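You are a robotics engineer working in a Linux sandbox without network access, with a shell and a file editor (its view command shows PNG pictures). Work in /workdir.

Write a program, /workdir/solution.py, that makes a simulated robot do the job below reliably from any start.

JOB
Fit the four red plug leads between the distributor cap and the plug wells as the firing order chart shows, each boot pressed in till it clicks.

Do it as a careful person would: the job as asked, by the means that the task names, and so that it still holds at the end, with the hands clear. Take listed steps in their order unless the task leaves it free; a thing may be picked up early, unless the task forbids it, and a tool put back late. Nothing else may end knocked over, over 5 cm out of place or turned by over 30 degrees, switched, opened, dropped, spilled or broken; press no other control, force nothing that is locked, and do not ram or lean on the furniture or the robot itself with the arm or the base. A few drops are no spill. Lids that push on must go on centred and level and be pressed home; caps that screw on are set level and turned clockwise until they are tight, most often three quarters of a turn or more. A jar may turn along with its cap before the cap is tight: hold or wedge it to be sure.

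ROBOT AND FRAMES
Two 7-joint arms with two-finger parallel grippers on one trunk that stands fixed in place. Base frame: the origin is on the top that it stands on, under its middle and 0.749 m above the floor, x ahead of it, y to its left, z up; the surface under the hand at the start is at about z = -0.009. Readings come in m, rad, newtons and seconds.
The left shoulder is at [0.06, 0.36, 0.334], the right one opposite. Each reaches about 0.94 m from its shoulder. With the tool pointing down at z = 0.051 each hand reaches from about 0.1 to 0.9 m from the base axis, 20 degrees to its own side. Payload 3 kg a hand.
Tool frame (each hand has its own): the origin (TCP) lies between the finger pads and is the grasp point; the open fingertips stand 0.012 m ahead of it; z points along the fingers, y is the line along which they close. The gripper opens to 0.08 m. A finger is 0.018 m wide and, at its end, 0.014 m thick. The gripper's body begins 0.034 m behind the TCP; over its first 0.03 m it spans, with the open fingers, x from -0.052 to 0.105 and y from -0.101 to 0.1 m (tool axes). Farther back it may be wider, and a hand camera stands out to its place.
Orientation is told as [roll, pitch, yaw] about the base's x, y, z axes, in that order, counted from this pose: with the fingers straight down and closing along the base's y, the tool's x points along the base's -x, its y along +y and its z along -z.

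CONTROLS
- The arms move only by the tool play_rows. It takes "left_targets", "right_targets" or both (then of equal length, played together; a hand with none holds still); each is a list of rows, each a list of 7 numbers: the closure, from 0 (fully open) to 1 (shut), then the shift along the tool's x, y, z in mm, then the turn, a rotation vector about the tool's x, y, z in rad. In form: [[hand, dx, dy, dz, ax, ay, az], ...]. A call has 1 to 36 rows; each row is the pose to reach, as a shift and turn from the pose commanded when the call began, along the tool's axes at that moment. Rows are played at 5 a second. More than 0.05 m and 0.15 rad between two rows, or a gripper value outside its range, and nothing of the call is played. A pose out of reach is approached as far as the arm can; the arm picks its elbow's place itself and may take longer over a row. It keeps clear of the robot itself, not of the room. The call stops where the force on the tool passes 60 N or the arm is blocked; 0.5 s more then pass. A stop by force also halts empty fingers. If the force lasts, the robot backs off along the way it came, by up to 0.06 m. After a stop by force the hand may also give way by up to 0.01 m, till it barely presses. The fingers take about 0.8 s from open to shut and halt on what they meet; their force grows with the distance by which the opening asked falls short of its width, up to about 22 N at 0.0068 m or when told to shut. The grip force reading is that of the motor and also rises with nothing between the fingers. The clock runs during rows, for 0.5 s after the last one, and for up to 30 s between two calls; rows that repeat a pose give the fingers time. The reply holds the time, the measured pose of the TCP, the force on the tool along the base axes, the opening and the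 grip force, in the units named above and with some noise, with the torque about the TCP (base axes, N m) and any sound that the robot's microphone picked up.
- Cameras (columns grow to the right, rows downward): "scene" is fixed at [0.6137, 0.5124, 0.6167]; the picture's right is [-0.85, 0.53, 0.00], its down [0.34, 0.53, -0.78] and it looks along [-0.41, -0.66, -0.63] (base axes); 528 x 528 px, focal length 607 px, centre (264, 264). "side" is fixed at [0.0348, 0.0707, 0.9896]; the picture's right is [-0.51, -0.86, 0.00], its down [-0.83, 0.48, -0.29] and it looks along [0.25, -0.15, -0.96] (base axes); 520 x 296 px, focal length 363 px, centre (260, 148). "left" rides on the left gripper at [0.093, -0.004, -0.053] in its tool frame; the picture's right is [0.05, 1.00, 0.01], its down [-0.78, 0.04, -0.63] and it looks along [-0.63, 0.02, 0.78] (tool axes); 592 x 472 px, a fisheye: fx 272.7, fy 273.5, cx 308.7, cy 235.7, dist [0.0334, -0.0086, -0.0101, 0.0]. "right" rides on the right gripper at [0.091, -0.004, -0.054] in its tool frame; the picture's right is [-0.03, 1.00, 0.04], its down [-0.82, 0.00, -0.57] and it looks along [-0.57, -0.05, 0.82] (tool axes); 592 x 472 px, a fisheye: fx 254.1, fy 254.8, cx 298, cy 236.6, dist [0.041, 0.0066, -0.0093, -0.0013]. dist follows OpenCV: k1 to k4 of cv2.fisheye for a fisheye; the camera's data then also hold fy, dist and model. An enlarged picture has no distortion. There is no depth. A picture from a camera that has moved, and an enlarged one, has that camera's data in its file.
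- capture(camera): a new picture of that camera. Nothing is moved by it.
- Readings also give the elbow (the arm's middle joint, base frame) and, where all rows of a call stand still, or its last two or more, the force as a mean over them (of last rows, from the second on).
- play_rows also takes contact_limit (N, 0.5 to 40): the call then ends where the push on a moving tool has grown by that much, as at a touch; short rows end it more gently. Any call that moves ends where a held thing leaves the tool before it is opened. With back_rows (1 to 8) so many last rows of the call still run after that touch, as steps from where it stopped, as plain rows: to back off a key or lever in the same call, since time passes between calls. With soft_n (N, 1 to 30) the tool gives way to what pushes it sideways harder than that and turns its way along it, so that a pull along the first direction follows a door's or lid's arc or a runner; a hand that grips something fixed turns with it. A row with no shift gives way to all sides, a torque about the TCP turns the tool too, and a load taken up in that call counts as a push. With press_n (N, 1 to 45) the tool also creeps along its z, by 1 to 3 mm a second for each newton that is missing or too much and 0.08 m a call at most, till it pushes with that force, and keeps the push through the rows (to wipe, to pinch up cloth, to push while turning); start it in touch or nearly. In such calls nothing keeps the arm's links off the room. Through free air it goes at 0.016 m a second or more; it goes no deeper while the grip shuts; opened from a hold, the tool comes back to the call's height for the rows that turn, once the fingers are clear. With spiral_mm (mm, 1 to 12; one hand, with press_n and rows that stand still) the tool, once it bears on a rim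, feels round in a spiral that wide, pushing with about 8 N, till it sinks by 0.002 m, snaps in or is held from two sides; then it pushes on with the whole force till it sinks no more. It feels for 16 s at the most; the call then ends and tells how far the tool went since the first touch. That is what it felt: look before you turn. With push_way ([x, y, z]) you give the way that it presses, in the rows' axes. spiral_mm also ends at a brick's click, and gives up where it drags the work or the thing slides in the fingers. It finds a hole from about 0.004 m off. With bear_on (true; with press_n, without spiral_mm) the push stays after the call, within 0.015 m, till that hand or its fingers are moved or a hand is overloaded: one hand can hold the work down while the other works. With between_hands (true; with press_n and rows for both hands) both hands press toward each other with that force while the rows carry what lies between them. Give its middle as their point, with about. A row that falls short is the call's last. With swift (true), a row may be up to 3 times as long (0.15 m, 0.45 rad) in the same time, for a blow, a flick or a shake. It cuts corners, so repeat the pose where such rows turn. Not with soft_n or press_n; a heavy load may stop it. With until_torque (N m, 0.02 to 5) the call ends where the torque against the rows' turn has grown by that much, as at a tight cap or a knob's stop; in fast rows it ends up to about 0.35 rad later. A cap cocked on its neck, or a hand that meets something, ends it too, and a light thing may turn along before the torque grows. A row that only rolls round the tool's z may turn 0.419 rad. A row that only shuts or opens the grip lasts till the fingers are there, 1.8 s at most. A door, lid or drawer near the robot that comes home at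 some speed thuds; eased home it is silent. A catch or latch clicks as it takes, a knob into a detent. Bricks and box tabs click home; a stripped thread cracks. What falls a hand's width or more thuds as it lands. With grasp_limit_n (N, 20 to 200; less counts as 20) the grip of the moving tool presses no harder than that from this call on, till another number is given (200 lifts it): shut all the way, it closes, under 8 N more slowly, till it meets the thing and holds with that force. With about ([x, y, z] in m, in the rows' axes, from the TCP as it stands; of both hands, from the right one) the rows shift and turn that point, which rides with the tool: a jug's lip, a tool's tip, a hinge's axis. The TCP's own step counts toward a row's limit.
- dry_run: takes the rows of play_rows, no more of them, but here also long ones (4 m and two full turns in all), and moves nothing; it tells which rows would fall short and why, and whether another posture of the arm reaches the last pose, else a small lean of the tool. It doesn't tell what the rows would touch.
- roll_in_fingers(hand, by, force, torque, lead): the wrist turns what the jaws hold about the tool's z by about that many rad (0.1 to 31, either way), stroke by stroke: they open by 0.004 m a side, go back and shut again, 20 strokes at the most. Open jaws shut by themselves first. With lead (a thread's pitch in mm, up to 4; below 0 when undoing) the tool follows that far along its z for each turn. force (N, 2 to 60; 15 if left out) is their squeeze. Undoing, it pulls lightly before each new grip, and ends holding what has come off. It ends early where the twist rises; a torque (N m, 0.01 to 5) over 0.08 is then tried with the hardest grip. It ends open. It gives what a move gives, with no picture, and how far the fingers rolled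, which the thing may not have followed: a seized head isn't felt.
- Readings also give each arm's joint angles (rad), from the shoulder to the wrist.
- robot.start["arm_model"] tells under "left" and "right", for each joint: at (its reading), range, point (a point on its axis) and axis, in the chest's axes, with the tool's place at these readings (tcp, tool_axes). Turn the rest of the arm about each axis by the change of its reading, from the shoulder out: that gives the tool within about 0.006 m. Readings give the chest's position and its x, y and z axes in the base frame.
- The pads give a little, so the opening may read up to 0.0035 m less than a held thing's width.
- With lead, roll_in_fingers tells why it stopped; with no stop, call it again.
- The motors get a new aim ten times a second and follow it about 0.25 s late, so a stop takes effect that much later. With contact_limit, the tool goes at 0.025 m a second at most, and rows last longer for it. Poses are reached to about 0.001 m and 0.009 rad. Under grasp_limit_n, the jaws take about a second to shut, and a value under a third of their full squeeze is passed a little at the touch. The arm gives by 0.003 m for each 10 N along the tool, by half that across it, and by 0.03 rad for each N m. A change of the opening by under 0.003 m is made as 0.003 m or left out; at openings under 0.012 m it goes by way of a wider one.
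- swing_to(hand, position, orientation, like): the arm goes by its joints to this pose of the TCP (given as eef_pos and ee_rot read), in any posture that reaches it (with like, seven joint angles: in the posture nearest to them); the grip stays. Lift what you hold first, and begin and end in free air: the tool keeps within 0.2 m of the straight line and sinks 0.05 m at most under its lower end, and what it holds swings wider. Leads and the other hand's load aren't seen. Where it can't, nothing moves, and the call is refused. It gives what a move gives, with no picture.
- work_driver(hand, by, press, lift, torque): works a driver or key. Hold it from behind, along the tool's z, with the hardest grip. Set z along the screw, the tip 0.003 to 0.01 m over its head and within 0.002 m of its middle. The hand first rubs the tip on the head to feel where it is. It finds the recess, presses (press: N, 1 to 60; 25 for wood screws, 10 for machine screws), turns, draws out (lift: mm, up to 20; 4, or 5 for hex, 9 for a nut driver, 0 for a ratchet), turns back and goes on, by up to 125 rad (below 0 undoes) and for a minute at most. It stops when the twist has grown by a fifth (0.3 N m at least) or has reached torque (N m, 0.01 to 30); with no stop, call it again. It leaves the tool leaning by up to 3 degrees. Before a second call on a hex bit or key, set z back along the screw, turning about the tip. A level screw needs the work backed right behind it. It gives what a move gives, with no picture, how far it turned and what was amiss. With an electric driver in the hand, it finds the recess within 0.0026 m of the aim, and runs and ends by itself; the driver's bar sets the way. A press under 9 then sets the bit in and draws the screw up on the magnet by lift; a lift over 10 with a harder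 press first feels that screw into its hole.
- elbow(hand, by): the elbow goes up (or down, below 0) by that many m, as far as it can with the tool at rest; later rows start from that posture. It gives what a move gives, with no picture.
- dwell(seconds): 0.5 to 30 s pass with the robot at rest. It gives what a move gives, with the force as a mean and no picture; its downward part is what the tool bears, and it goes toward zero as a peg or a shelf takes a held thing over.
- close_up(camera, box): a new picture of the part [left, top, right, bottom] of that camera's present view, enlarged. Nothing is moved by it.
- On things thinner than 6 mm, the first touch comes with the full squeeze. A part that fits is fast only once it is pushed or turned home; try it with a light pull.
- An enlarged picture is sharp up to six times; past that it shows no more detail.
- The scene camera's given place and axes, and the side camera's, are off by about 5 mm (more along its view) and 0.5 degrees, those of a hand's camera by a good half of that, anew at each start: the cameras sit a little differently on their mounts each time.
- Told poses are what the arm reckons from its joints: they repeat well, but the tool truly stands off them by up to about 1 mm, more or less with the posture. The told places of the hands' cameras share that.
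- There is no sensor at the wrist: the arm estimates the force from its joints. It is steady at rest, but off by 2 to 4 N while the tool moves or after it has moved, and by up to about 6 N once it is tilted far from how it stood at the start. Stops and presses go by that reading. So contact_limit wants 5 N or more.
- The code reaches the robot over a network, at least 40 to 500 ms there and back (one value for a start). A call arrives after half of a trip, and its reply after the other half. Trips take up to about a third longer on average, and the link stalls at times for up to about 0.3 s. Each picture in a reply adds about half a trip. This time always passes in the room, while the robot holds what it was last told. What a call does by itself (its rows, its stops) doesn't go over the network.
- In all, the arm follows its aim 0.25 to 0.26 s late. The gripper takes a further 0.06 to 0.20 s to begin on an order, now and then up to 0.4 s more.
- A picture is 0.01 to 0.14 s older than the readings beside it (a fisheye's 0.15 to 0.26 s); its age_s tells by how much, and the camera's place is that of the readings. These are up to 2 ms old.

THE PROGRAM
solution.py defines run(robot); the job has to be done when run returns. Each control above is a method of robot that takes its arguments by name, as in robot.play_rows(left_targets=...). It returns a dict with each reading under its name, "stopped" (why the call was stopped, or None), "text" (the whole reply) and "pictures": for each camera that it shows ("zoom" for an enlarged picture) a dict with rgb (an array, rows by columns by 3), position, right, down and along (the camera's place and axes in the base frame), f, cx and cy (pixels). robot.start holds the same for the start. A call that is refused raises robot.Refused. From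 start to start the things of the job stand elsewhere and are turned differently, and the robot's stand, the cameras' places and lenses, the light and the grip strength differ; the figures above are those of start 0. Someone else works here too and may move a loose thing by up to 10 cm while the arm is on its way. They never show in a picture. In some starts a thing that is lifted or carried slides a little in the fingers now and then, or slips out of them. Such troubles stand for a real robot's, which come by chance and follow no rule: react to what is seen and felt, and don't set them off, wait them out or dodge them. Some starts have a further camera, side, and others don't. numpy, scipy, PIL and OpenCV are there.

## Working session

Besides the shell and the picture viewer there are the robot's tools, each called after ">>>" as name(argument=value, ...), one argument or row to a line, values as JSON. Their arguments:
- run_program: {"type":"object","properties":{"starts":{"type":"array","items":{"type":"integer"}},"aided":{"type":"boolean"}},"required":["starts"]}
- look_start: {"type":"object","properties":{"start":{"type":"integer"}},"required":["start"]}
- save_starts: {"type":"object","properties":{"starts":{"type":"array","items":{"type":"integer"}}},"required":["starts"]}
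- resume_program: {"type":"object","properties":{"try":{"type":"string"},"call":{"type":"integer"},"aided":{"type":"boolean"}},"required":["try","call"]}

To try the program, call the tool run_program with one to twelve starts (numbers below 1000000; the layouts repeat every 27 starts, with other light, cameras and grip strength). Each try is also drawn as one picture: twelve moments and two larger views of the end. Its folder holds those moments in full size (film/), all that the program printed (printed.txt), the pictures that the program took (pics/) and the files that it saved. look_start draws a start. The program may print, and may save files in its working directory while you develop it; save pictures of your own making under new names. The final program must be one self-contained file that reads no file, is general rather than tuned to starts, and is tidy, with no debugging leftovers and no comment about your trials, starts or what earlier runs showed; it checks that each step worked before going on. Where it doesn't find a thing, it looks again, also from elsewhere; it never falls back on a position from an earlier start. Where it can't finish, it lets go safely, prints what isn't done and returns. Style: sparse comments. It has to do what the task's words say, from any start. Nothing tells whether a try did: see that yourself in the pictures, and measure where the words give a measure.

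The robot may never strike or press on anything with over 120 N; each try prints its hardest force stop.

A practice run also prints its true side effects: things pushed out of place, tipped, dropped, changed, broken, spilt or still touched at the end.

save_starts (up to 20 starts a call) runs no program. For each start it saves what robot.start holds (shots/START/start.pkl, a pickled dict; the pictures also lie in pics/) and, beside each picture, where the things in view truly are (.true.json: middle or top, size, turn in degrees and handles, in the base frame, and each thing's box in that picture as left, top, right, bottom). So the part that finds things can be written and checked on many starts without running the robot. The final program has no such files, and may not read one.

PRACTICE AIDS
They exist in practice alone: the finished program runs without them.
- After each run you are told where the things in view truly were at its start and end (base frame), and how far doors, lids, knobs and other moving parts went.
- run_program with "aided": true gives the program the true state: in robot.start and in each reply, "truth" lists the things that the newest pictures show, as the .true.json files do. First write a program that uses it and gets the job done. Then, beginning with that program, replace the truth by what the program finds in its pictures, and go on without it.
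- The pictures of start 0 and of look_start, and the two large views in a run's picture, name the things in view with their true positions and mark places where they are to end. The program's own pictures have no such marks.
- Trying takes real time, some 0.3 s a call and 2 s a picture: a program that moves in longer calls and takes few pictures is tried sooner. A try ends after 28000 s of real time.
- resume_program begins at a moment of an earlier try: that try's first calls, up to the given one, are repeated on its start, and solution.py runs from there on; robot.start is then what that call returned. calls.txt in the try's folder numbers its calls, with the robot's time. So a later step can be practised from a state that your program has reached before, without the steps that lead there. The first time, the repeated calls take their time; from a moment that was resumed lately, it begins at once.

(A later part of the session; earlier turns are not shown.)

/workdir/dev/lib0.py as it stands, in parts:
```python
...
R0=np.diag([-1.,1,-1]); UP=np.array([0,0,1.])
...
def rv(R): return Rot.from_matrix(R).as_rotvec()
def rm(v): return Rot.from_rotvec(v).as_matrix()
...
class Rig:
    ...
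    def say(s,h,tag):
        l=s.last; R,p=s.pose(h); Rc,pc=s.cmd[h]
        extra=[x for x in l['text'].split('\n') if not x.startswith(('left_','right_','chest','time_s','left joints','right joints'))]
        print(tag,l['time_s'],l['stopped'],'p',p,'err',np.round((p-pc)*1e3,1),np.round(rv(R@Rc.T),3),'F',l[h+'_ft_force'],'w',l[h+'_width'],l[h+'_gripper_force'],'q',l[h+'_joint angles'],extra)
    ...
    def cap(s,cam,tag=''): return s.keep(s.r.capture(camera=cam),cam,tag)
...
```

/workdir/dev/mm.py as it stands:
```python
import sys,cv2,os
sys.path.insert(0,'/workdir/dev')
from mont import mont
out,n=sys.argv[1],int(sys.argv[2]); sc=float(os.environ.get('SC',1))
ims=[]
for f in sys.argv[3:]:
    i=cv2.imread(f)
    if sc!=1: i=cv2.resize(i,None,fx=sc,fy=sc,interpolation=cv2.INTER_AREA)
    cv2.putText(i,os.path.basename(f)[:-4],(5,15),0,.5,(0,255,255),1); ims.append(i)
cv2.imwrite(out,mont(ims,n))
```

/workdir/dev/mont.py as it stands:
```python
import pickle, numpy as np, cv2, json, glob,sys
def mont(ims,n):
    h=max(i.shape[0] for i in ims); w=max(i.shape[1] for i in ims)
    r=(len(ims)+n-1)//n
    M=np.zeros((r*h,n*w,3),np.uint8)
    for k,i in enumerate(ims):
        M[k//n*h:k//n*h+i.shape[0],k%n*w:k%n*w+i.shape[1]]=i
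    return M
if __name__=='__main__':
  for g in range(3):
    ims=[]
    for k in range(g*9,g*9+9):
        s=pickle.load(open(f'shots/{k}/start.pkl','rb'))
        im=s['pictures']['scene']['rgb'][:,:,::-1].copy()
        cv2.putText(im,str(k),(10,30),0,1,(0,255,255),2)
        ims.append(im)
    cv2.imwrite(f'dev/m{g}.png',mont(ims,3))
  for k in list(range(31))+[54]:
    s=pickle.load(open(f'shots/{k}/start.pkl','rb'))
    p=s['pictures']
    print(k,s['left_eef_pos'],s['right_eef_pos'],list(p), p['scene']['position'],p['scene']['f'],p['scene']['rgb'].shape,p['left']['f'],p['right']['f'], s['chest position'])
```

View /workdir/dev/v.png

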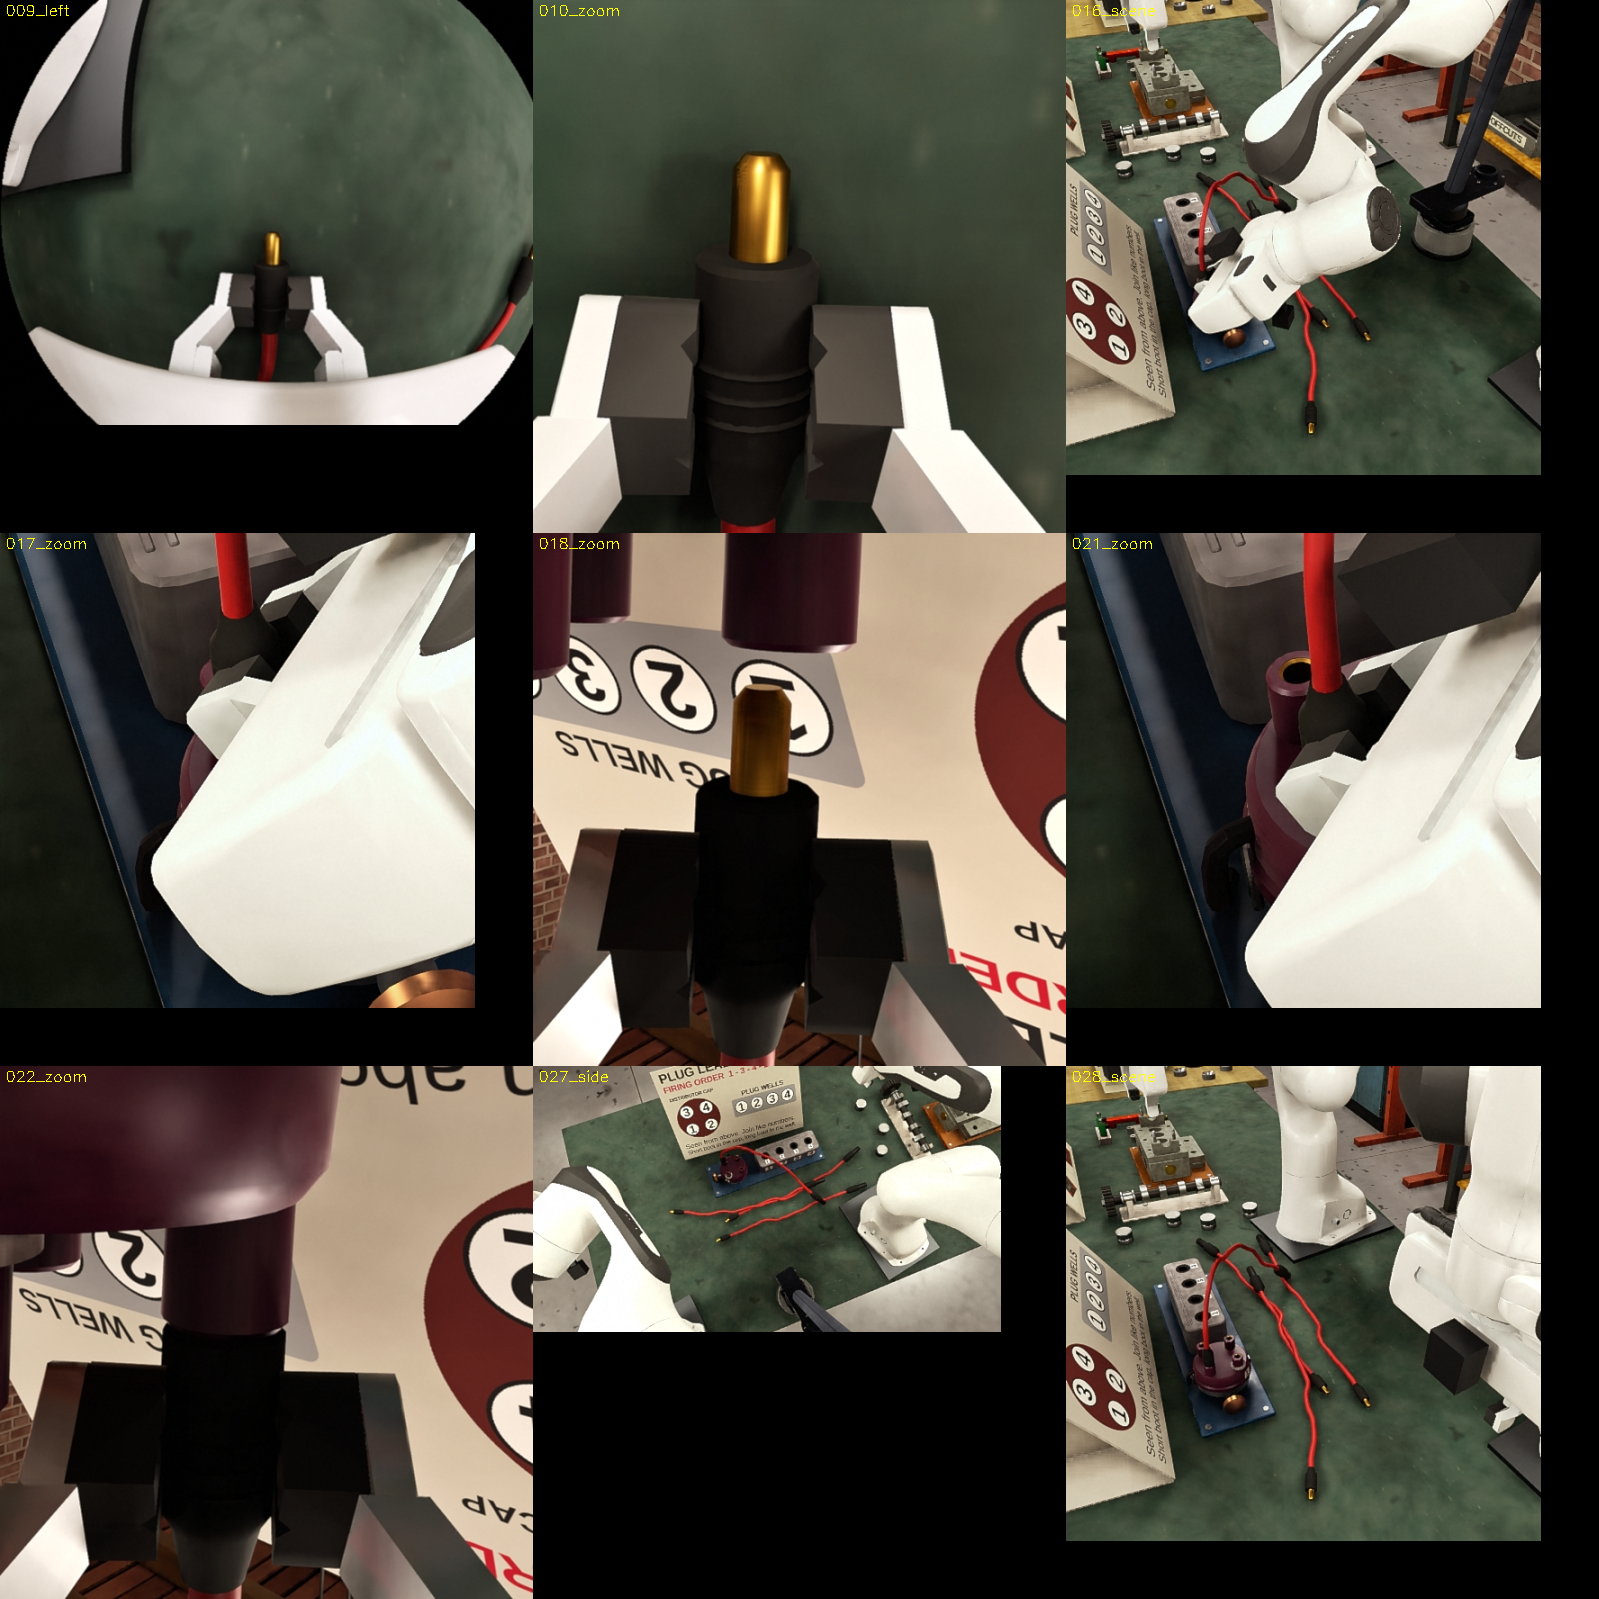

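```bash
cd /workdir && cat > dev/e3.py <<'E'
def both(g,T,hold=1):
    rows={}; n=1
    for h,(R,p) in T.items():
        Rc,pc=g.cmd[h]; n=max(n,int(np.ceil(max(np.linalg.norm(p-pc)/.04,np.linalg.norm(rv(Rc.T@R))/.13))))
    for h,(R,p) in T.items():
        Rc,pc=g.cmd[h]; w=rv(Rc.T@R); d=Rc.T@(p-pc)*1e3
        rows[h+'_targets']=[[0.,*map(float,d*min(1,i/n)),*map(float,w*min(1,i/n))] for i in range(1,n+1+hold)]
        g.cmd[h]=(R,p)
    g.last=g.r.play_rows(**rows)
    if 'out of reach' in g.last['text'] or g.last['stopped']:
        g.say('left',''); raise RuntimeError
def run(robot):
    g=Rig(robot)
    pickle.dump(robot.start,open('start.pkl','wb'))
    both(g,{h:(g.cmd[h][0],np.r_[g.cmd[h][1][:2],.38]) for h in g.cmd},0)
    for x,z,t in((.42,.33,.85),(.28,.3,.3)):
        both(g,{h:(rm([0,t,0])@R0,np.array([x,y,z])) for h,y in(('left',.19),('right',-.19))})
        g.cap('left');g.cap('right')
    g.cap('scene')
E
cat dev/lib0.py dev/e3.py > solution.py
```

```text
(no output)
```

>>> run_program(
  starts=[0,1,2,10,13,15,16,21,22,23,26,9],
  aided=true,
)

```text
start 0: the program ran to its end; ended at 9 s after 8 calls; force stops 0; side effects: none; picture: runs/007_start0/film.png
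truly, at the start (base frame, m): plug lead middle [0.203, -0.009, -0.004]; short lead boot middle [0.225, 0.207, -0.001], turned -6.0 degrees; long lead boot middle [0.178, -0.238, 0.001], turned -6.0 degrees; plug lead middle [0.219, -0.115, -0.004]; short lead boot middle [0.254, 0.1, -0.001], turned -9.0 degrees; long lead boot middle [0.182, -0.342, 0.001], turned -9.0 degrees; plug lead middle [0.276, -0.168, -0.002]; short lead boot middle [0.295, 0.047, -0.001], turned 5.0 degrees; long lead boot middle [0.285, -0.395, 0.001], turned 11.0 degrees; plug lead middle [0.309, -0.009, -0.001]; short lead boot middle [0.4, 0.185, -0.001], turned -33.0 degrees; long lead boot middle [0.26, -0.232, 0.01], turned 0.0 degrees; firing order chart middle [0.591, -0.137, 0.121], turned -103.0 degrees; shimmed tappet middle [0.42, -0.525, 0.004], turned -53.0 degrees; shimmed tappet middle [0.306, -0.536, 0.004], turned -110.0 degrees; shimmed tappet middle [0.244, -0.484, 0.004], turned -127.0 degrees
truly, at the end (base frame, m): plug lead middle [0.203, -0.009, -0.004]; short lead boot middle [0.225, 0.207, -0.001], turned -6.0 degrees; long lead boot middle [0.178, -0.238, 0.001], turned -6.0 degrees; plug lead middle [0.219, -0.115, -0.004]; short lead boot middle [0.254, 0.1, -0.001], turned -9.0 degrees; long lead boot middle [0.182, -0.342, 0.001], turned -9.0 degrees; plug lead middle [0.276, -0.168, -0.002]; short lead boot middle [0.295, 0.047, -0.001], turned 5.0 degrees; long lead boot middle [0.285, -0.395, 0.001], turned 11.0 degrees; plug lead middle [0.309, -0.009, -0.001]; short lead boot middle [0.4, 0.185, -0.001], turned -33.0 degrees; long lead boot middle [0.26, -0.232, 0.01], turned 0.0 degrees; firing order chart middle [0.591, -0.137, 0.121],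 turned -103.0 degrees; shimmed tappet middle [0.244, -0.484, 0.004], turned -127.0 degrees; shimmed tappet middle [0.142, -0.481, 0.004], turned -68.0 degrees

start 1: the program ran to its end; ended at 6 s after 8 calls; force stops 0; side effects: none; picture: runs/007_start1/film.png
truly, at the start (base frame, m): plug lead middle [0.169, 0.145, 0.001]; short lead boot middle [0.19, 0.361, 0.004], turned -6.0 degrees; long lead boot middle [0.143, -0.084, 0.006], turned -6.0 degrees; plug lead middle [0.271, 0.138, 0.004]; short lead boot middle [0.334, 0.346, 0.004], turned -18.0 degrees; long lead boot middle [0.206, -0.083, 0.006], turned -26.0 degrees; plug lead middle [0.252, 0.029, 0.001]; short lead boot middle [0.227, 0.244, 0.004], turned 3.0 degrees; long lead boot middle [0.274, -0.198, 0.006], turned -1.0 degrees; plug lead middle [0.329, -0.003, 0.001]; short lead boot middle [0.337, 0.214, 0.004], turned -2.0 degrees; long lead boot middle [0.318, -0.233, 0.006], turned -2.0 degrees; firing order chart middle [0.625, 0.2, 0.134], turned -75.0 degrees; shimmed tappet middle [0.432, -0.29, 0.009], turned -40.0 degrees; shimmed tappet middle [0.496, -0.342, 0.009], turned -124.0 degrees; shimmed tappet middle [0.377, -0.315, 0.009], turned -133.0 degrees
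truly, at the end (base frame, m): plug lead middle [0.169, 0.145, 0.001]; short lead boot middle [0.19, 0.361, 0.004], turned -6.0 degrees; long lead boot middle [0.143, -0.084, 0.006], turned -6.0 degrees; plug lead middle [0.271, 0.138, 0.004]; short lead boot middle [0.334, 0.346, 0.004], turned -18.0 degrees; long lead boot middle [0.206, -0.083, 0.006], turned -26.0 degrees; plug lead middle [0.252, 0.029, 0.001]; short lead boot middle [0.227, 0.244, 0.004], turned 3.0 degrees; long lead boot middle [0.274, -0.198, 0.006], turned -1.0 degrees; plug lead middle [0.329, -0.003, 0.001]; short lead boot middle [0.337, 0.214, 0.004], turned -2.0 degrees; long lead boot middle [0.318, -0.233, 0.006], turned -2.0 degrees; shimmed tappet middle [0.222, -0.323, 0.009], turned -97.0 degrees; shimmed tappet middle [0.377, -0.315, 0.009], turned -133.0 degrees; shimmed tappet middle [0.432, -0.29, 0.009], turned -40.0 degrees; camshaft middle [0.408, -0.429, 0.036], turned -178.0 degrees

start 2: the program ran to its end; ended at 7 s after 8 calls; force stops 0; side effects: none; picture: runs/007_start2/film.png
truly, at the start (base frame, m): plug lead middle [0.153, -0.122, -0.002]; short lead boot middle [0.096, 0.091, 0.001], turned 15.0 degrees; long lead boot middle [0.214, -0.351, 0.004], turned 15.0 degrees; plug lead middle [0.22, 0.069, 0.001]; short lead boot middle [0.203, 0.29, 0.001], turned 4.0 degrees; long lead boot middle [0.227, -0.167, 0.004], turned -4.0 degrees; plug lead middle [0.243, -0.031, -0.002]; short lead boot middle [0.136, 0.161, 0.001], turned 36.0 degrees; long lead boot middle [0.304, -0.256, 0.004], turned 7.0 degrees; plug lead middle [0.292, -0.031, -0.002]; short lead boot middle [0.235, 0.183, 0.001], turned 14.0 degrees;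 long lead boot middle [0.352, -0.26, 0.004], turned 15.0 degrees; firing order chart middle [0.591, 0.049, 0.124], turned -86.0 degrees; shimmed tappet middle [0.544, -0.382, 0.005], turned -34.0 degrees; camshaft middle [0.473, -0.505, 0.035], turned -167.0 degrees; shimmed tappet middle [0.448, -0.419, 0.005], turned -86.0 degrees
truly, at the end (base frame, m): plug lead middle [0.153, -0.122, -0.002]; short lead boot middle [0.096, 0.091, 0.001], turned 15.0 degrees; long lead boot middle [0.214, -0.351, 0.004], turned 15.0 degrees; plug lead middle [0.22, 0.069, 0.001]; short lead boot middle [0.203, 0.29, 0.001], turned 4.0 degrees; long lead boot middle [0.227, -0.167, 0.004], turned -4.0 degrees; plug lead middle [0.243, -0.031, -0.002]; short lead boot middle [0.136, 0.161, 0.001], turned 36.0 degrees; long lead boot middle [0.304, -0.256, 0.004], turned 7.0 degrees; plug lead middle [0.292, -0.031, -0.002]; short lead boot middle [0.235, 0.183, 0.001], turned 14.0 degrees; long lead boot middle [0.352, -0.26, 0.004], turned 15.0 degrees; shimmed tappet middle [0.33, -0.397, 0.005], turned -25.0 degrees; shimmed tappet middle [0.387, -0.406, 0.005], turned -48.0 degrees; firing order chart middle [0.591, 0.049, 0.124], turned -86.0 degrees; shimmed tappet middle [0.448, -0.419, 0.005], turned -86.0 degrees

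start 10: the program ran to its end; ended at 6 s after 8 calls; force stops 0; side effects: none; picture: runs/007_start10/film.png
truly, at the start (base frame, m): plug lead middle [0.178, 0.276, -0.001]; short lead boot middle [0.18, 0.493, 0.002], turned -1.0 degrees; long lead boot middle [0.175, 0.045, 0.004], turned -1.0 degrees; plug lead middle [0.247, 0.254, -0.001]; short lead boot middle [0.27, 0.47, 0.002], turned -6.0 degrees; long lead boot middle [0.221, 0.025, 0.004], turned -6.0 degrees; plug lead middle [0.286, 0.083, 0.002]; short lead boot middle [0.286, 0.298, 0.003], turned 173.0 degrees; long lead boot middle [0.356, -0.13, 0.004], turned 30.0 degrees; plug lead middle [0.338, 0.265, -0.001]; short lead boot middle [0.369, 0.481, 0.002], turned -6.0 degrees; long lead boot middle [0.303, 0.038, 0.004], turned -7.0 degrees; firing order chart middle [0.626, 0.11, 0.137], turned -96.0 degrees; shimmed tappet middle [0.433, -0.124, 0.007], turned -42.0 degrees
truly, at the end (base frame, m): plug lead middle [0.178, 0.276, -0.001]; short lead boot middle [0.18, 0.493, 0.002], turned -1.0 degrees; long lead boot middle [0.175, 0.045, 0.004], turned -1.0 degrees; plug lead middle [0.247, 0.254, -0.001]; short lead boot middle [0.27, 0.47, 0.002], turned -6.0 degrees; long lead boot middle [0.221, 0.025, 0.004], turned -6.0 degrees; plug lead middle [0.286, 0.083, 0.002]; short lead boot middle [0.286, 0.298, 0.003], turned 173.0 degrees; long lead boot middle [0.356, -0.13, 0.004], turned 30.0 degrees; plug lead middle [0.338, 0.265, -0.001]; short lead boot middle [0.369, 0.481, 0.002], turned -6.0 degrees; long lead boot middle [0.303, 0.038, 0.004], turned -7.0 degrees; camshaft middle [0.339, -0.254, 0.032], turned 174.0 degrees; shimmed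 tappet middle [0.352, -0.168, 0.007], turned -98.0 degrees; shimmed tappet middle [0.268, -0.098, 0.007], turned -44.0 degrees; shimmed tappet middle [0.184, -0.123, 0.007], turned -95.0 degrees

start 13: the program ran to its end; ended at 10 s after 8 calls; force stops 0; side effects: none; picture: runs/007_start13/film.png
truly, at the start (base frame, m): plug lead middle [0.208, 0.017, -0.003]; short lead boot middle [0.219, 0.237, 0.0], turned -3.0 degrees; long lead boot middle [0.195, -0.218, 0.003], turned -3.0 degrees; plug lead middle [0.248, -0.062, -0.002]; short lead boot middle [0.204, 0.153, 0.008], turned 16.0 degrees; long lead boot middle [0.298, -0.292, 0.003], turned 13.0 degrees; plug lead middle [0.298, -0.05, -0.003]; short lead boot middle [0.255, 0.167, 0.0], turned 11.0 degrees; long lead boot middle [0.344, -0.28, 0.003], turned 11.0 degrees; plug lead middle [0.34, -0.008, -0.003]; short lead boot middle [0.292, 0.207, 0.0], turned 12.0 degrees; long lead boot middle [0.39, -0.238, 0.003], turned 12.0 degrees; firing order chart middle [0.626, 0.049, 0.134], turned -78.0 degrees; shimmed tappet middle [0.476, -0.373, 0.005], turned -58.0 degrees; shimmed tappet middle [0.392, -0.423, 0.005], turned -51.0 degrees; shimmed tappet middle [0.343, -0.39, 0.005], turned -67.0 degrees
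truly, at the end (base frame, m): plug lead middle [0.208, 0.017, -0.003]; short lead boot middle [0.219, 0.237, 0.0], turned -3.0 degrees; long lead boot middle [0.195, -0.218, 0.003], turned -3.0 degrees; plug lead middle [0.248, -0.062, -0.002]; short lead boot middle [0.204, 0.153, 0.008], turned 16.0 degrees; long lead boot middle [0.298, -0.292, 0.003], turned 13.0 degrees; plug lead middle [0.298, -0.05, -0.003]; short lead boot middle [0.255, 0.167, 0.0], turned 11.0 degrees; long lead boot middle [0.344, -0.28, 0.003], turned 11.0 degrees; plug lead middle [0.34, -0.008, -0.003]; short lead boot middle [0.292, 0.207, 0.0], turned 12.0 degrees; long lead boot middle [0.39, -0.238, 0.003], turned 12.0 degrees; shimmed tappet middle [0.343, -0.39, 0.005], turned -67.0 degrees; shimmed tappet middle [0.392, -0.423, 0.005], turned -51.0 degrees; shimmed tappet middle [0.476, -0.373, 0.005], turned -58.0 degrees; firing order chart middle [0.626, 0.049, 0.134], turned -78.0 degrees

start 15: the program ran to its end; ended at 6 s after 8 calls; force stops 0; side effects: none; picture: runs/007_start15/film.png
truly, at the start (base frame, m): plug lead middle [0.161, 0.049, 0.0]; short lead boot middle [0.197, 0.267, 0.004], turned -9.0 degrees; long lead boot middle [0.123, -0.184, 0.006], turned -9.0 degrees; plug lead middle [0.245, 0.064, 0.0]; short lead boot middle [0.279, 0.282, 0.004], turned -9.0 degrees; long lead boot middle [0.212, -0.169, 0.006], turned -8.0 degrees; plug lead middle [0.25, -0.103, 0.001]; short lead boot middle [0.251, 0.117, 0.011], turned 12.0 degrees; long lead boot middle [0.248, -0.339, 0.006], turned -1.0 degrees; plug lead middle [0.314, -0.048, 0.0]; short lead boot middle [0.316, 0.173, 0.004], turned 0.0 degrees; long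 lead boot middle [0.313, -0.284, 0.006], turned 0.0 degrees; firing order chart middle [0.617, 0.053, 0.137], turned -99.0 degrees; shimmed tappet middle [0.429, -0.394, 0.008], turned -118.0 degrees; shimmed tappet middle [0.398, -0.452, 0.008], turned -52.0 degrees; camshaft middle [0.356, -0.534, 0.038], turned 178.0 degrees
truly, at the end (base frame, m): plug lead middle [0.161, 0.049, 0.0]; short lead boot middle [0.197, 0.267, 0.004], turned -9.0 degrees; long lead boot middle [0.123, -0.184, 0.006], turned -9.0 degrees; plug lead middle [0.245, 0.064, 0.0]; short lead boot middle [0.279, 0.282, 0.004], turned -9.0 degrees; long lead boot middle [0.212, -0.169, 0.006], turned -8.0 degrees; plug lead middle [0.25, -0.103, 0.001]; short lead boot middle [0.251, 0.117, 0.011], turned 12.0 degrees; long lead boot middle [0.248, -0.339, 0.006], turned -1.0 degrees; plug lead middle [0.314, -0.048, 0.0]; short lead boot middle [0.316, 0.173, 0.004], turned 0.0 degrees; long lead boot middle [0.313, -0.284, 0.006], turned 0.0 degrees; shimmed tappet middle [0.429, -0.394, 0.008], turned -118.0 degrees; shimmed tappet middle [0.276, -0.443, 0.008], turned -69.0 degrees; shimmed tappet middle [0.398, -0.452, 0.008], turned -52.0 degrees; shimmed tappet middle [0.216, -0.472, 0.008], turned -144.0 degrees

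start 16: the program ran to its end; ended at 6 s after 8 calls; force stops 0; side effects: none; picture: runs/007_start16/film.png
truly, at the start (base frame, m): plug lead middle [0.169, 0.021, -0.001]; short lead boot middle [0.216, 0.236, 0.002], turned -13.0 degrees; long lead boot middle [0.117, -0.208, 0.005], turned -13.0 degrees; plug lead middle [0.237, -0.067, -0.001]; short lead boot middle [0.272, 0.15, 0.002], turned -9.0 degrees; long lead boot middle [0.199, -0.299, 0.005], turned -9.0 degrees; plug lead middle [0.233, 0.081, 0.005]; short lead boot middle [0.374, 0.251, 0.003], turned 145.0 degrees; long lead boot middle [0.071, -0.09, 0.005], turned -47.0 degrees; plug lead middle [0.284, -0.077, 0.001]; short lead boot middle [0.325, 0.14, 0.003], turned -19.0 degrees; long lead boot middle [0.224, -0.304, 0.006], turned 166.0 degrees; firing order chart middle [0.617, -0.061, 0.133], turned -101.0 degrees; shimmed tappet middle [0.408, -0.447, 0.008], turned -75.0 degrees; camshaft middle [0.31, -0.56, 0.035], turned 171.0 degrees; shimmed tappet middle [0.319, -0.491, 0.008], turned -121.0 degrees
truly, at the end (base frame, m): plug lead middle [0.169, 0.021, -0.001]; short lead boot middle [0.216, 0.236, 0.002], turned -13.0 degrees; long lead boot middle [0.117, -0.208, 0.005], turned -13.0 degrees; plug lead middle [0.237, -0.067, -0.001]; short lead boot middle [0.272, 0.15, 0.002], turned -9.0 degrees; long lead boot middle [0.199, -0.299, 0.005], turned -9.0 degrees; plug lead middle [0.233, 0.081, 0.005]; short lead boot middle [0.374, 0.251, 0.003], turned 145.0 degrees; long lead boot middle [0.071, -0.09, 0.005], turned -47.0 degrees; plug lead middle [0.284, -0.077, 0.001]; short lead boot middle [0.325, 0.14, 0.003], turned -19.0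 degrees; long lead boot middle [0.224, -0.304, 0.006], turned 166.0 degrees; shimmed tappet middle [0.275, -0.442, 0.008], turned -149.0 degrees; shimmed tappet middle [0.408, -0.447, 0.008], turned -75.0 degrees; firing order chart middle [0.617, -0.061, 0.133], turned -101.0 degrees; shimmed tappet middle [0.319, -0.491, 0.008], turned -121.0 degrees

start 21: the program ran to its end; ended at 7 s after 8 calls; force stops 0; side effects: none; picture: runs/007_start21/film.png
truly, at the start (base frame, m): plug lead middle [0.194, 0.077, 0.003]; short lead boot middle [0.245, 0.29, 0.006], turned -13.0 degrees; long lead boot middle [0.14, -0.15, 0.008], turned -13.0 degrees; plug lead middle [0.257, 0.212, 0.003]; short lead boot middle [0.276, 0.431, 0.006], turned -5.0 degrees; long lead boot middle [0.237, -0.02, 0.008], turned -5.0 degrees; plug lead middle [0.324, 0.071, 0.003]; short lead boot middle [0.307, 0.29, 0.006], turned 4.0 degrees; long lead boot middle [0.342, -0.162, 0.008], turned 5.0 degrees; plug lead middle [0.37, 0.263, 0.003]; short lead boot middle [0.39, 0.482, 0.006], turned -5.0 degrees; long lead boot middle [0.354, 0.03, 0.008], turned -4.0 degrees; firing order chart middle [0.671, 0.193, 0.125], turned -87.0 degrees; shimmed tappet middle [0.476, -0.191, 0.011], turned -110.0 degrees
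truly, at the end (base frame, m): plug lead middle [0.194, 0.077, 0.003]; short lead boot middle [0.245, 0.29, 0.006], turned -13.0 degrees; long lead boot middle [0.14, -0.15, 0.008], turned -13.0 degrees; plug lead middle [0.257, 0.212, 0.003]; short lead boot middle [0.276, 0.431, 0.006], turned -5.0 degrees; long lead boot middle [0.237, -0.02, 0.008], turned -5.0 degrees; plug lead middle [0.324, 0.071, 0.003]; short lead boot middle [0.307, 0.29, 0.006], turned 4.0 degrees; long lead boot middle [0.342, -0.162, 0.008], turned 5.0 degrees; plug lead middle [0.37, 0.263, 0.003]; short lead boot middle [0.39, 0.482, 0.006], turned -5.0 degrees; long lead boot middle [0.354, 0.03, 0.008], turned -4.0 degrees; shimmed tappet middle [0.283, -0.232, 0.011], turned -53.0 degrees; shimmed tappet middle [0.19, -0.242, 0.011], turned -96.0 degrees; shimmed tappet middle [0.393, -0.263, 0.011], turned -142.0 degrees; camshaft middle [0.368, -0.332, 0.037], turned 175.0 degrees

start 22: the program ran to its end; ended at 6 s after 8 calls; force stops 0; side effects: none; picture: runs/007_start22/film.png
truly, at the start (base frame, m): plug lead middle [0.118, 0.017, -0.004]; short lead boot middle [0.025, 0.215, -0.001], turned 25.0 degrees; long lead boot middle [0.214, -0.192, 0.001], turned 25.0 degrees; plug lead middle [0.182, -0.073, -0.004]; short lead boot middle [0.09, 0.125, -0.001], turned 22.0 degrees; long lead boot middle [0.286, -0.279, 0.001], turned 27.0 degrees; plug lead middle [0.228, -0.05, -0.004]; short lead boot middle [0.121, 0.14, -0.001], turned 29.0 degrees; long lead boot middle [0.34, -0.252, 0.001], turned 29.0 degrees; plug lead middle [0.204, 0.062, -0.004]; short lead boot middle [0.085, 0.245, -0.001], turned 33.0 degrees; long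 lead boot middle [0.329, -0.133, 0.001], turned 33.0 degrees; firing order chart middle [0.555, 0.083, 0.116], turned -65.0 degrees; shimmed tappet middle [0.454, -0.318, 0.004], turned -103.0 degrees; shimmed tappet middle [0.504, -0.287, 0.004], turned -29.0 degrees; camshaft middle [0.556, -0.401, 0.029], turned -150.0 degrees
truly, at the end (base frame, m): plug lead middle [0.118, 0.017, -0.004]; short lead boot middle [0.025, 0.215, -0.001], turned 25.0 degrees; long lead boot middle [0.214, -0.192, 0.001], turned 25.0 degrees; plug lead middle [0.182, -0.073, -0.004]; short lead boot middle [0.09, 0.125, -0.001], turned 22.0 degrees; long lead boot middle [0.286, -0.279, 0.001], turned 27.0 degrees; plug lead middle [0.228, -0.05, -0.004]; short lead boot middle [0.121, 0.14, -0.001], turned 29.0 degrees; long lead boot middle [0.34, -0.252, 0.001], turned 29.0 degrees; plug lead middle [0.204, 0.062, -0.004]; short lead boot middle [0.085, 0.245, -0.001], turned 33.0 degrees; long lead boot middle [0.329, -0.133, 0.001], turned 33.0 degrees; shimmed tappet middle [0.454, -0.318, 0.004], turned -103.0 degrees; firing order chart middle [0.555, 0.083, 0.116], turned -65.0 degrees; shimmed tappet middle [0.504, -0.287, 0.004], turned -29.0 degrees; shimmed tappet middle [0.363, -0.438, 0.004], turned -111.0 degrees

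start 23: the program ran to its end; ended at 7 s after 8 calls; force stops 0; side effects: none; picture: runs/007_start23/film.png
truly, at the start (base frame, m): plug lead middle [0.172, -0.107, -0.003]; short lead boot middle [0.163, 0.112, 0.0], turned 2.0 degrees; long lead boot middle [0.181, -0.339, 0.002], turned 2.0 degrees; plug lead middle [0.236, 0.096, 0.0]; short lead boot middle [0.27, 0.312, 0.0], turned -5.0 degrees; long lead boot middle [0.16, -0.122, 0.007], turned -37.0 degrees; plug lead middle [0.186, -0.047, 0.0]; short lead boot middle [0.066, 0.131, 0.0], turned 38.0 degrees; long lead boot middle [0.232, -0.267, 0.002], turned -2.0 degrees; plug lead middle [0.277, 0.072, 0.0]; short lead boot middle [0.2, 0.277, 0.0], turned 23.0 degrees; long lead boot middle [0.323, -0.155, 0.002], turned -170.0 degrees; firing order chart middle [0.628, -0.066, 0.127], turned -86.0 degrees; shimmed tappet middle [0.473, -0.379, 0.006], turned -96.0 degrees; shimmed tappet middle [0.414, -0.378, 0.006], turned -70.0 degrees; shimmed tappet middle [0.35, -0.354, 0.006], turned -129.0 degrees
truly, at the end (base frame, m): plug lead middle [0.172, -0.107, -0.003]; short lead boot middle [0.163, 0.112, 0.0], turned 2.0 degrees; long lead boot middle [0.181, -0.339, 0.002], turned 2.0 degrees; plug lead middle [0.236, 0.096, 0.0]; short lead boot middle [0.27, 0.312, 0.0], turned -5.0 degrees; long lead boot middle [0.16, -0.122, 0.007], turned -37.0 degrees; plug lead middle [0.186, -0.047, 0.0]; short lead boot middle [0.066, 0.131, 0.0], turned 38.0 degrees; long lead boot middle [0.232, -0.267, 0.002], turned -2.0 degrees; plug lead middle [0.277, 0.072, 0.0]; short lead boot middle [0.2, 0.277, 0.0], turned 23.0 degrees; long lead boot middle [0.323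, -0.155, 0.002], turned -170.0 degrees; shimmed tappet middle [0.35, -0.354, 0.006], turned -129.0 degrees; shimmed tappet middle [0.253, -0.376, 0.006], turned -119.0 degrees; shimmed tappet middle [0.414, -0.378, 0.006], turned -70.0 degrees; shimmed tappet middle [0.473, -0.379, 0.006], turned -96.0 degrees

start 26: the program ran to its end; ended at 6 s after 8 calls; force stops 0; side effects: none; picture: runs/007_start26/film.png
truly, at the start (base frame, m): plug lead middle [0.253, -0.274, -0.005]; short lead boot middle [0.124, -0.099, -0.002], turned 36.0 degrees; long lead boot middle [0.389, -0.46, 0.0], turned 36.0 degrees; plug lead middle [0.19, -0.098, -0.005]; short lead boot middle [0.07, 0.083, -0.002], turned 33.0 degrees; long lead boot middle [0.317, -0.291, 0.0], turned 33.0 degrees; plug lead middle [0.269, -0.176, -0.005]; short lead boot middle [0.152, 0.008, -0.002], turned 33.0 degrees; long lead boot middle [0.393, -0.37, 0.0], turned 33.0 degrees; plug lead middle [0.321, -0.146, -0.005]; short lead boot middle [0.189, 0.026, -0.002], turned 37.0 degrees; long lead boot middle [0.46, -0.33, 0.0], turned 37.0 degrees; firing order chart middle [0.508, 0.076, 0.12], turned -65.0 degrees; shimmed tappet middle [0.477, -0.5, 0.003], turned -6.0 degrees; shimmed tappet middle [0.431, -0.558, 0.003], turned -49.0 degrees; shimmed tappet middle [0.544, -0.392, 0.003], turned -50.0 degrees
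truly, at the end (base frame, m): plug lead middle [0.253, -0.274, -0.005]; short lead boot middle [0.124, -0.099, -0.002], turned 36.0 degrees; long lead boot middle [0.389, -0.46, 0.0], turned 36.0 degrees; plug lead middle [0.19, -0.098, -0.005]; short lead boot middle [0.07, 0.083, -0.002], turned 33.0 degrees; long lead boot middle [0.317, -0.291, 0.0], turned 33.0 degrees; plug lead middle [0.269, -0.176, -0.005]; short lead boot middle [0.152, 0.008, -0.002], turned 33.0 degrees; long lead boot middle [0.393, -0.37, 0.0], turned 33.0 degrees; plug lead middle [0.321, -0.146, -0.005]; short lead boot middle [0.189, 0.026, -0.002], turned 37.0 degrees; long lead boot middle [0.46, -0.33, 0.0], turned 37.0 degrees; firing order chart middle [0.508, 0.076, 0.12], turned -65.0 degrees; shimmed tappet middle [0.544, -0.392, 0.003], turned -50.0 degrees

start 9: the program ran to its end; ended at 7 s after 8 calls; force stops 0; side effects: none; picture: runs/007_start9/film.png
truly, at the start (base frame, m): plug lead middle [0.177, 0.082, -0.004]; short lead boot middle [0.168, 0.301, -0.002], turned 2.0 degrees; long lead boot middle [0.187, -0.15, 0.001], turned 2.0 degrees; plug lead middle [0.218, 0.105, -0.002]; short lead boot middle [0.216, 0.324, -0.002], turned -2.0 degrees; long lead boot middle [0.227, -0.127, 0.001], turned -176.0 degrees; plug lead middle [0.259, -0.014, -0.004]; short lead boot middle [0.278, 0.205, -0.002], turned -5.0 degrees; long lead boot middle [0.239, -0.245, 0.001], turned -4.0 degrees; plug lead middle [0.334, 0.091, -0.004]; short lead boot middle [0.333, 0.31, -0.002], turned 0.0 degrees; long lead boot middle [0.334, -0.142, 0.001], turned 0.0 degrees; shimmed tappet middle [0.536, -0.324, 0.003], turned -108.0 degrees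; firing order chart middle [0.633, -0.002, 0.123], turned -91.0 degrees; shimmed tappet middle [0.495, -0.37, 0.003], turned -56.0 degrees; camshaft middle [0.438, -0.473, 0.028], turned -175.0 degrees
truly, at the end (base frame, m): plug lead middle [0.177, 0.082, -0.004]; short lead boot middle [0.168, 0.301, -0.002], turned 2.0 degrees; long lead boot middle [0.187, -0.15, 0.001], turned 2.0 degrees; plug lead middle [0.218, 0.105, -0.002]; short lead boot middle [0.216, 0.324, -0.002], turned -2.0 degrees; long lead boot middle [0.227, -0.127, 0.001], turned -176.0 degrees; plug lead middle [0.259, -0.014, -0.004]; short lead boot middle [0.278, 0.205, -0.002], turned -5.0 degrees; long lead boot middle [0.239, -0.245, 0.001], turned -4.0 degrees; plug lead middle [0.334, 0.091, -0.004]; short lead boot middle [0.333, 0.31, -0.002], turned 0.0 degrees; long lead boot middle [0.334, -0.142, 0.001], turned 0.0 degrees; shimmed tappet middle [0.379, -0.336, 0.003], turned -51.0 degrees; shimmed tappet middle [0.252, -0.403, 0.003], turned -134.0 degrees; shimmed tappet middle [0.495, -0.37, 0.003], turned -56.0 degrees; shimmed tappet middle [0.536, -0.324, 0.003], turned -108.0 degrees
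```

```bash
cd /workdir && ls runs/007_start16/pics | grep png | tr '\n' ' '; SC=0.72 python3 dev/mm.py dev/v.png 4 $(for s in 16 10 22 26; do ls runs/007_start$s/pics/*.png | grep -v -e 000_ -e scene; done)
```

```text
000_left.png 000_right.png 000_scene.png 000_side.png 003_left.png 004_right.png 007_left.png 008_right.png 009_scene.png 
```

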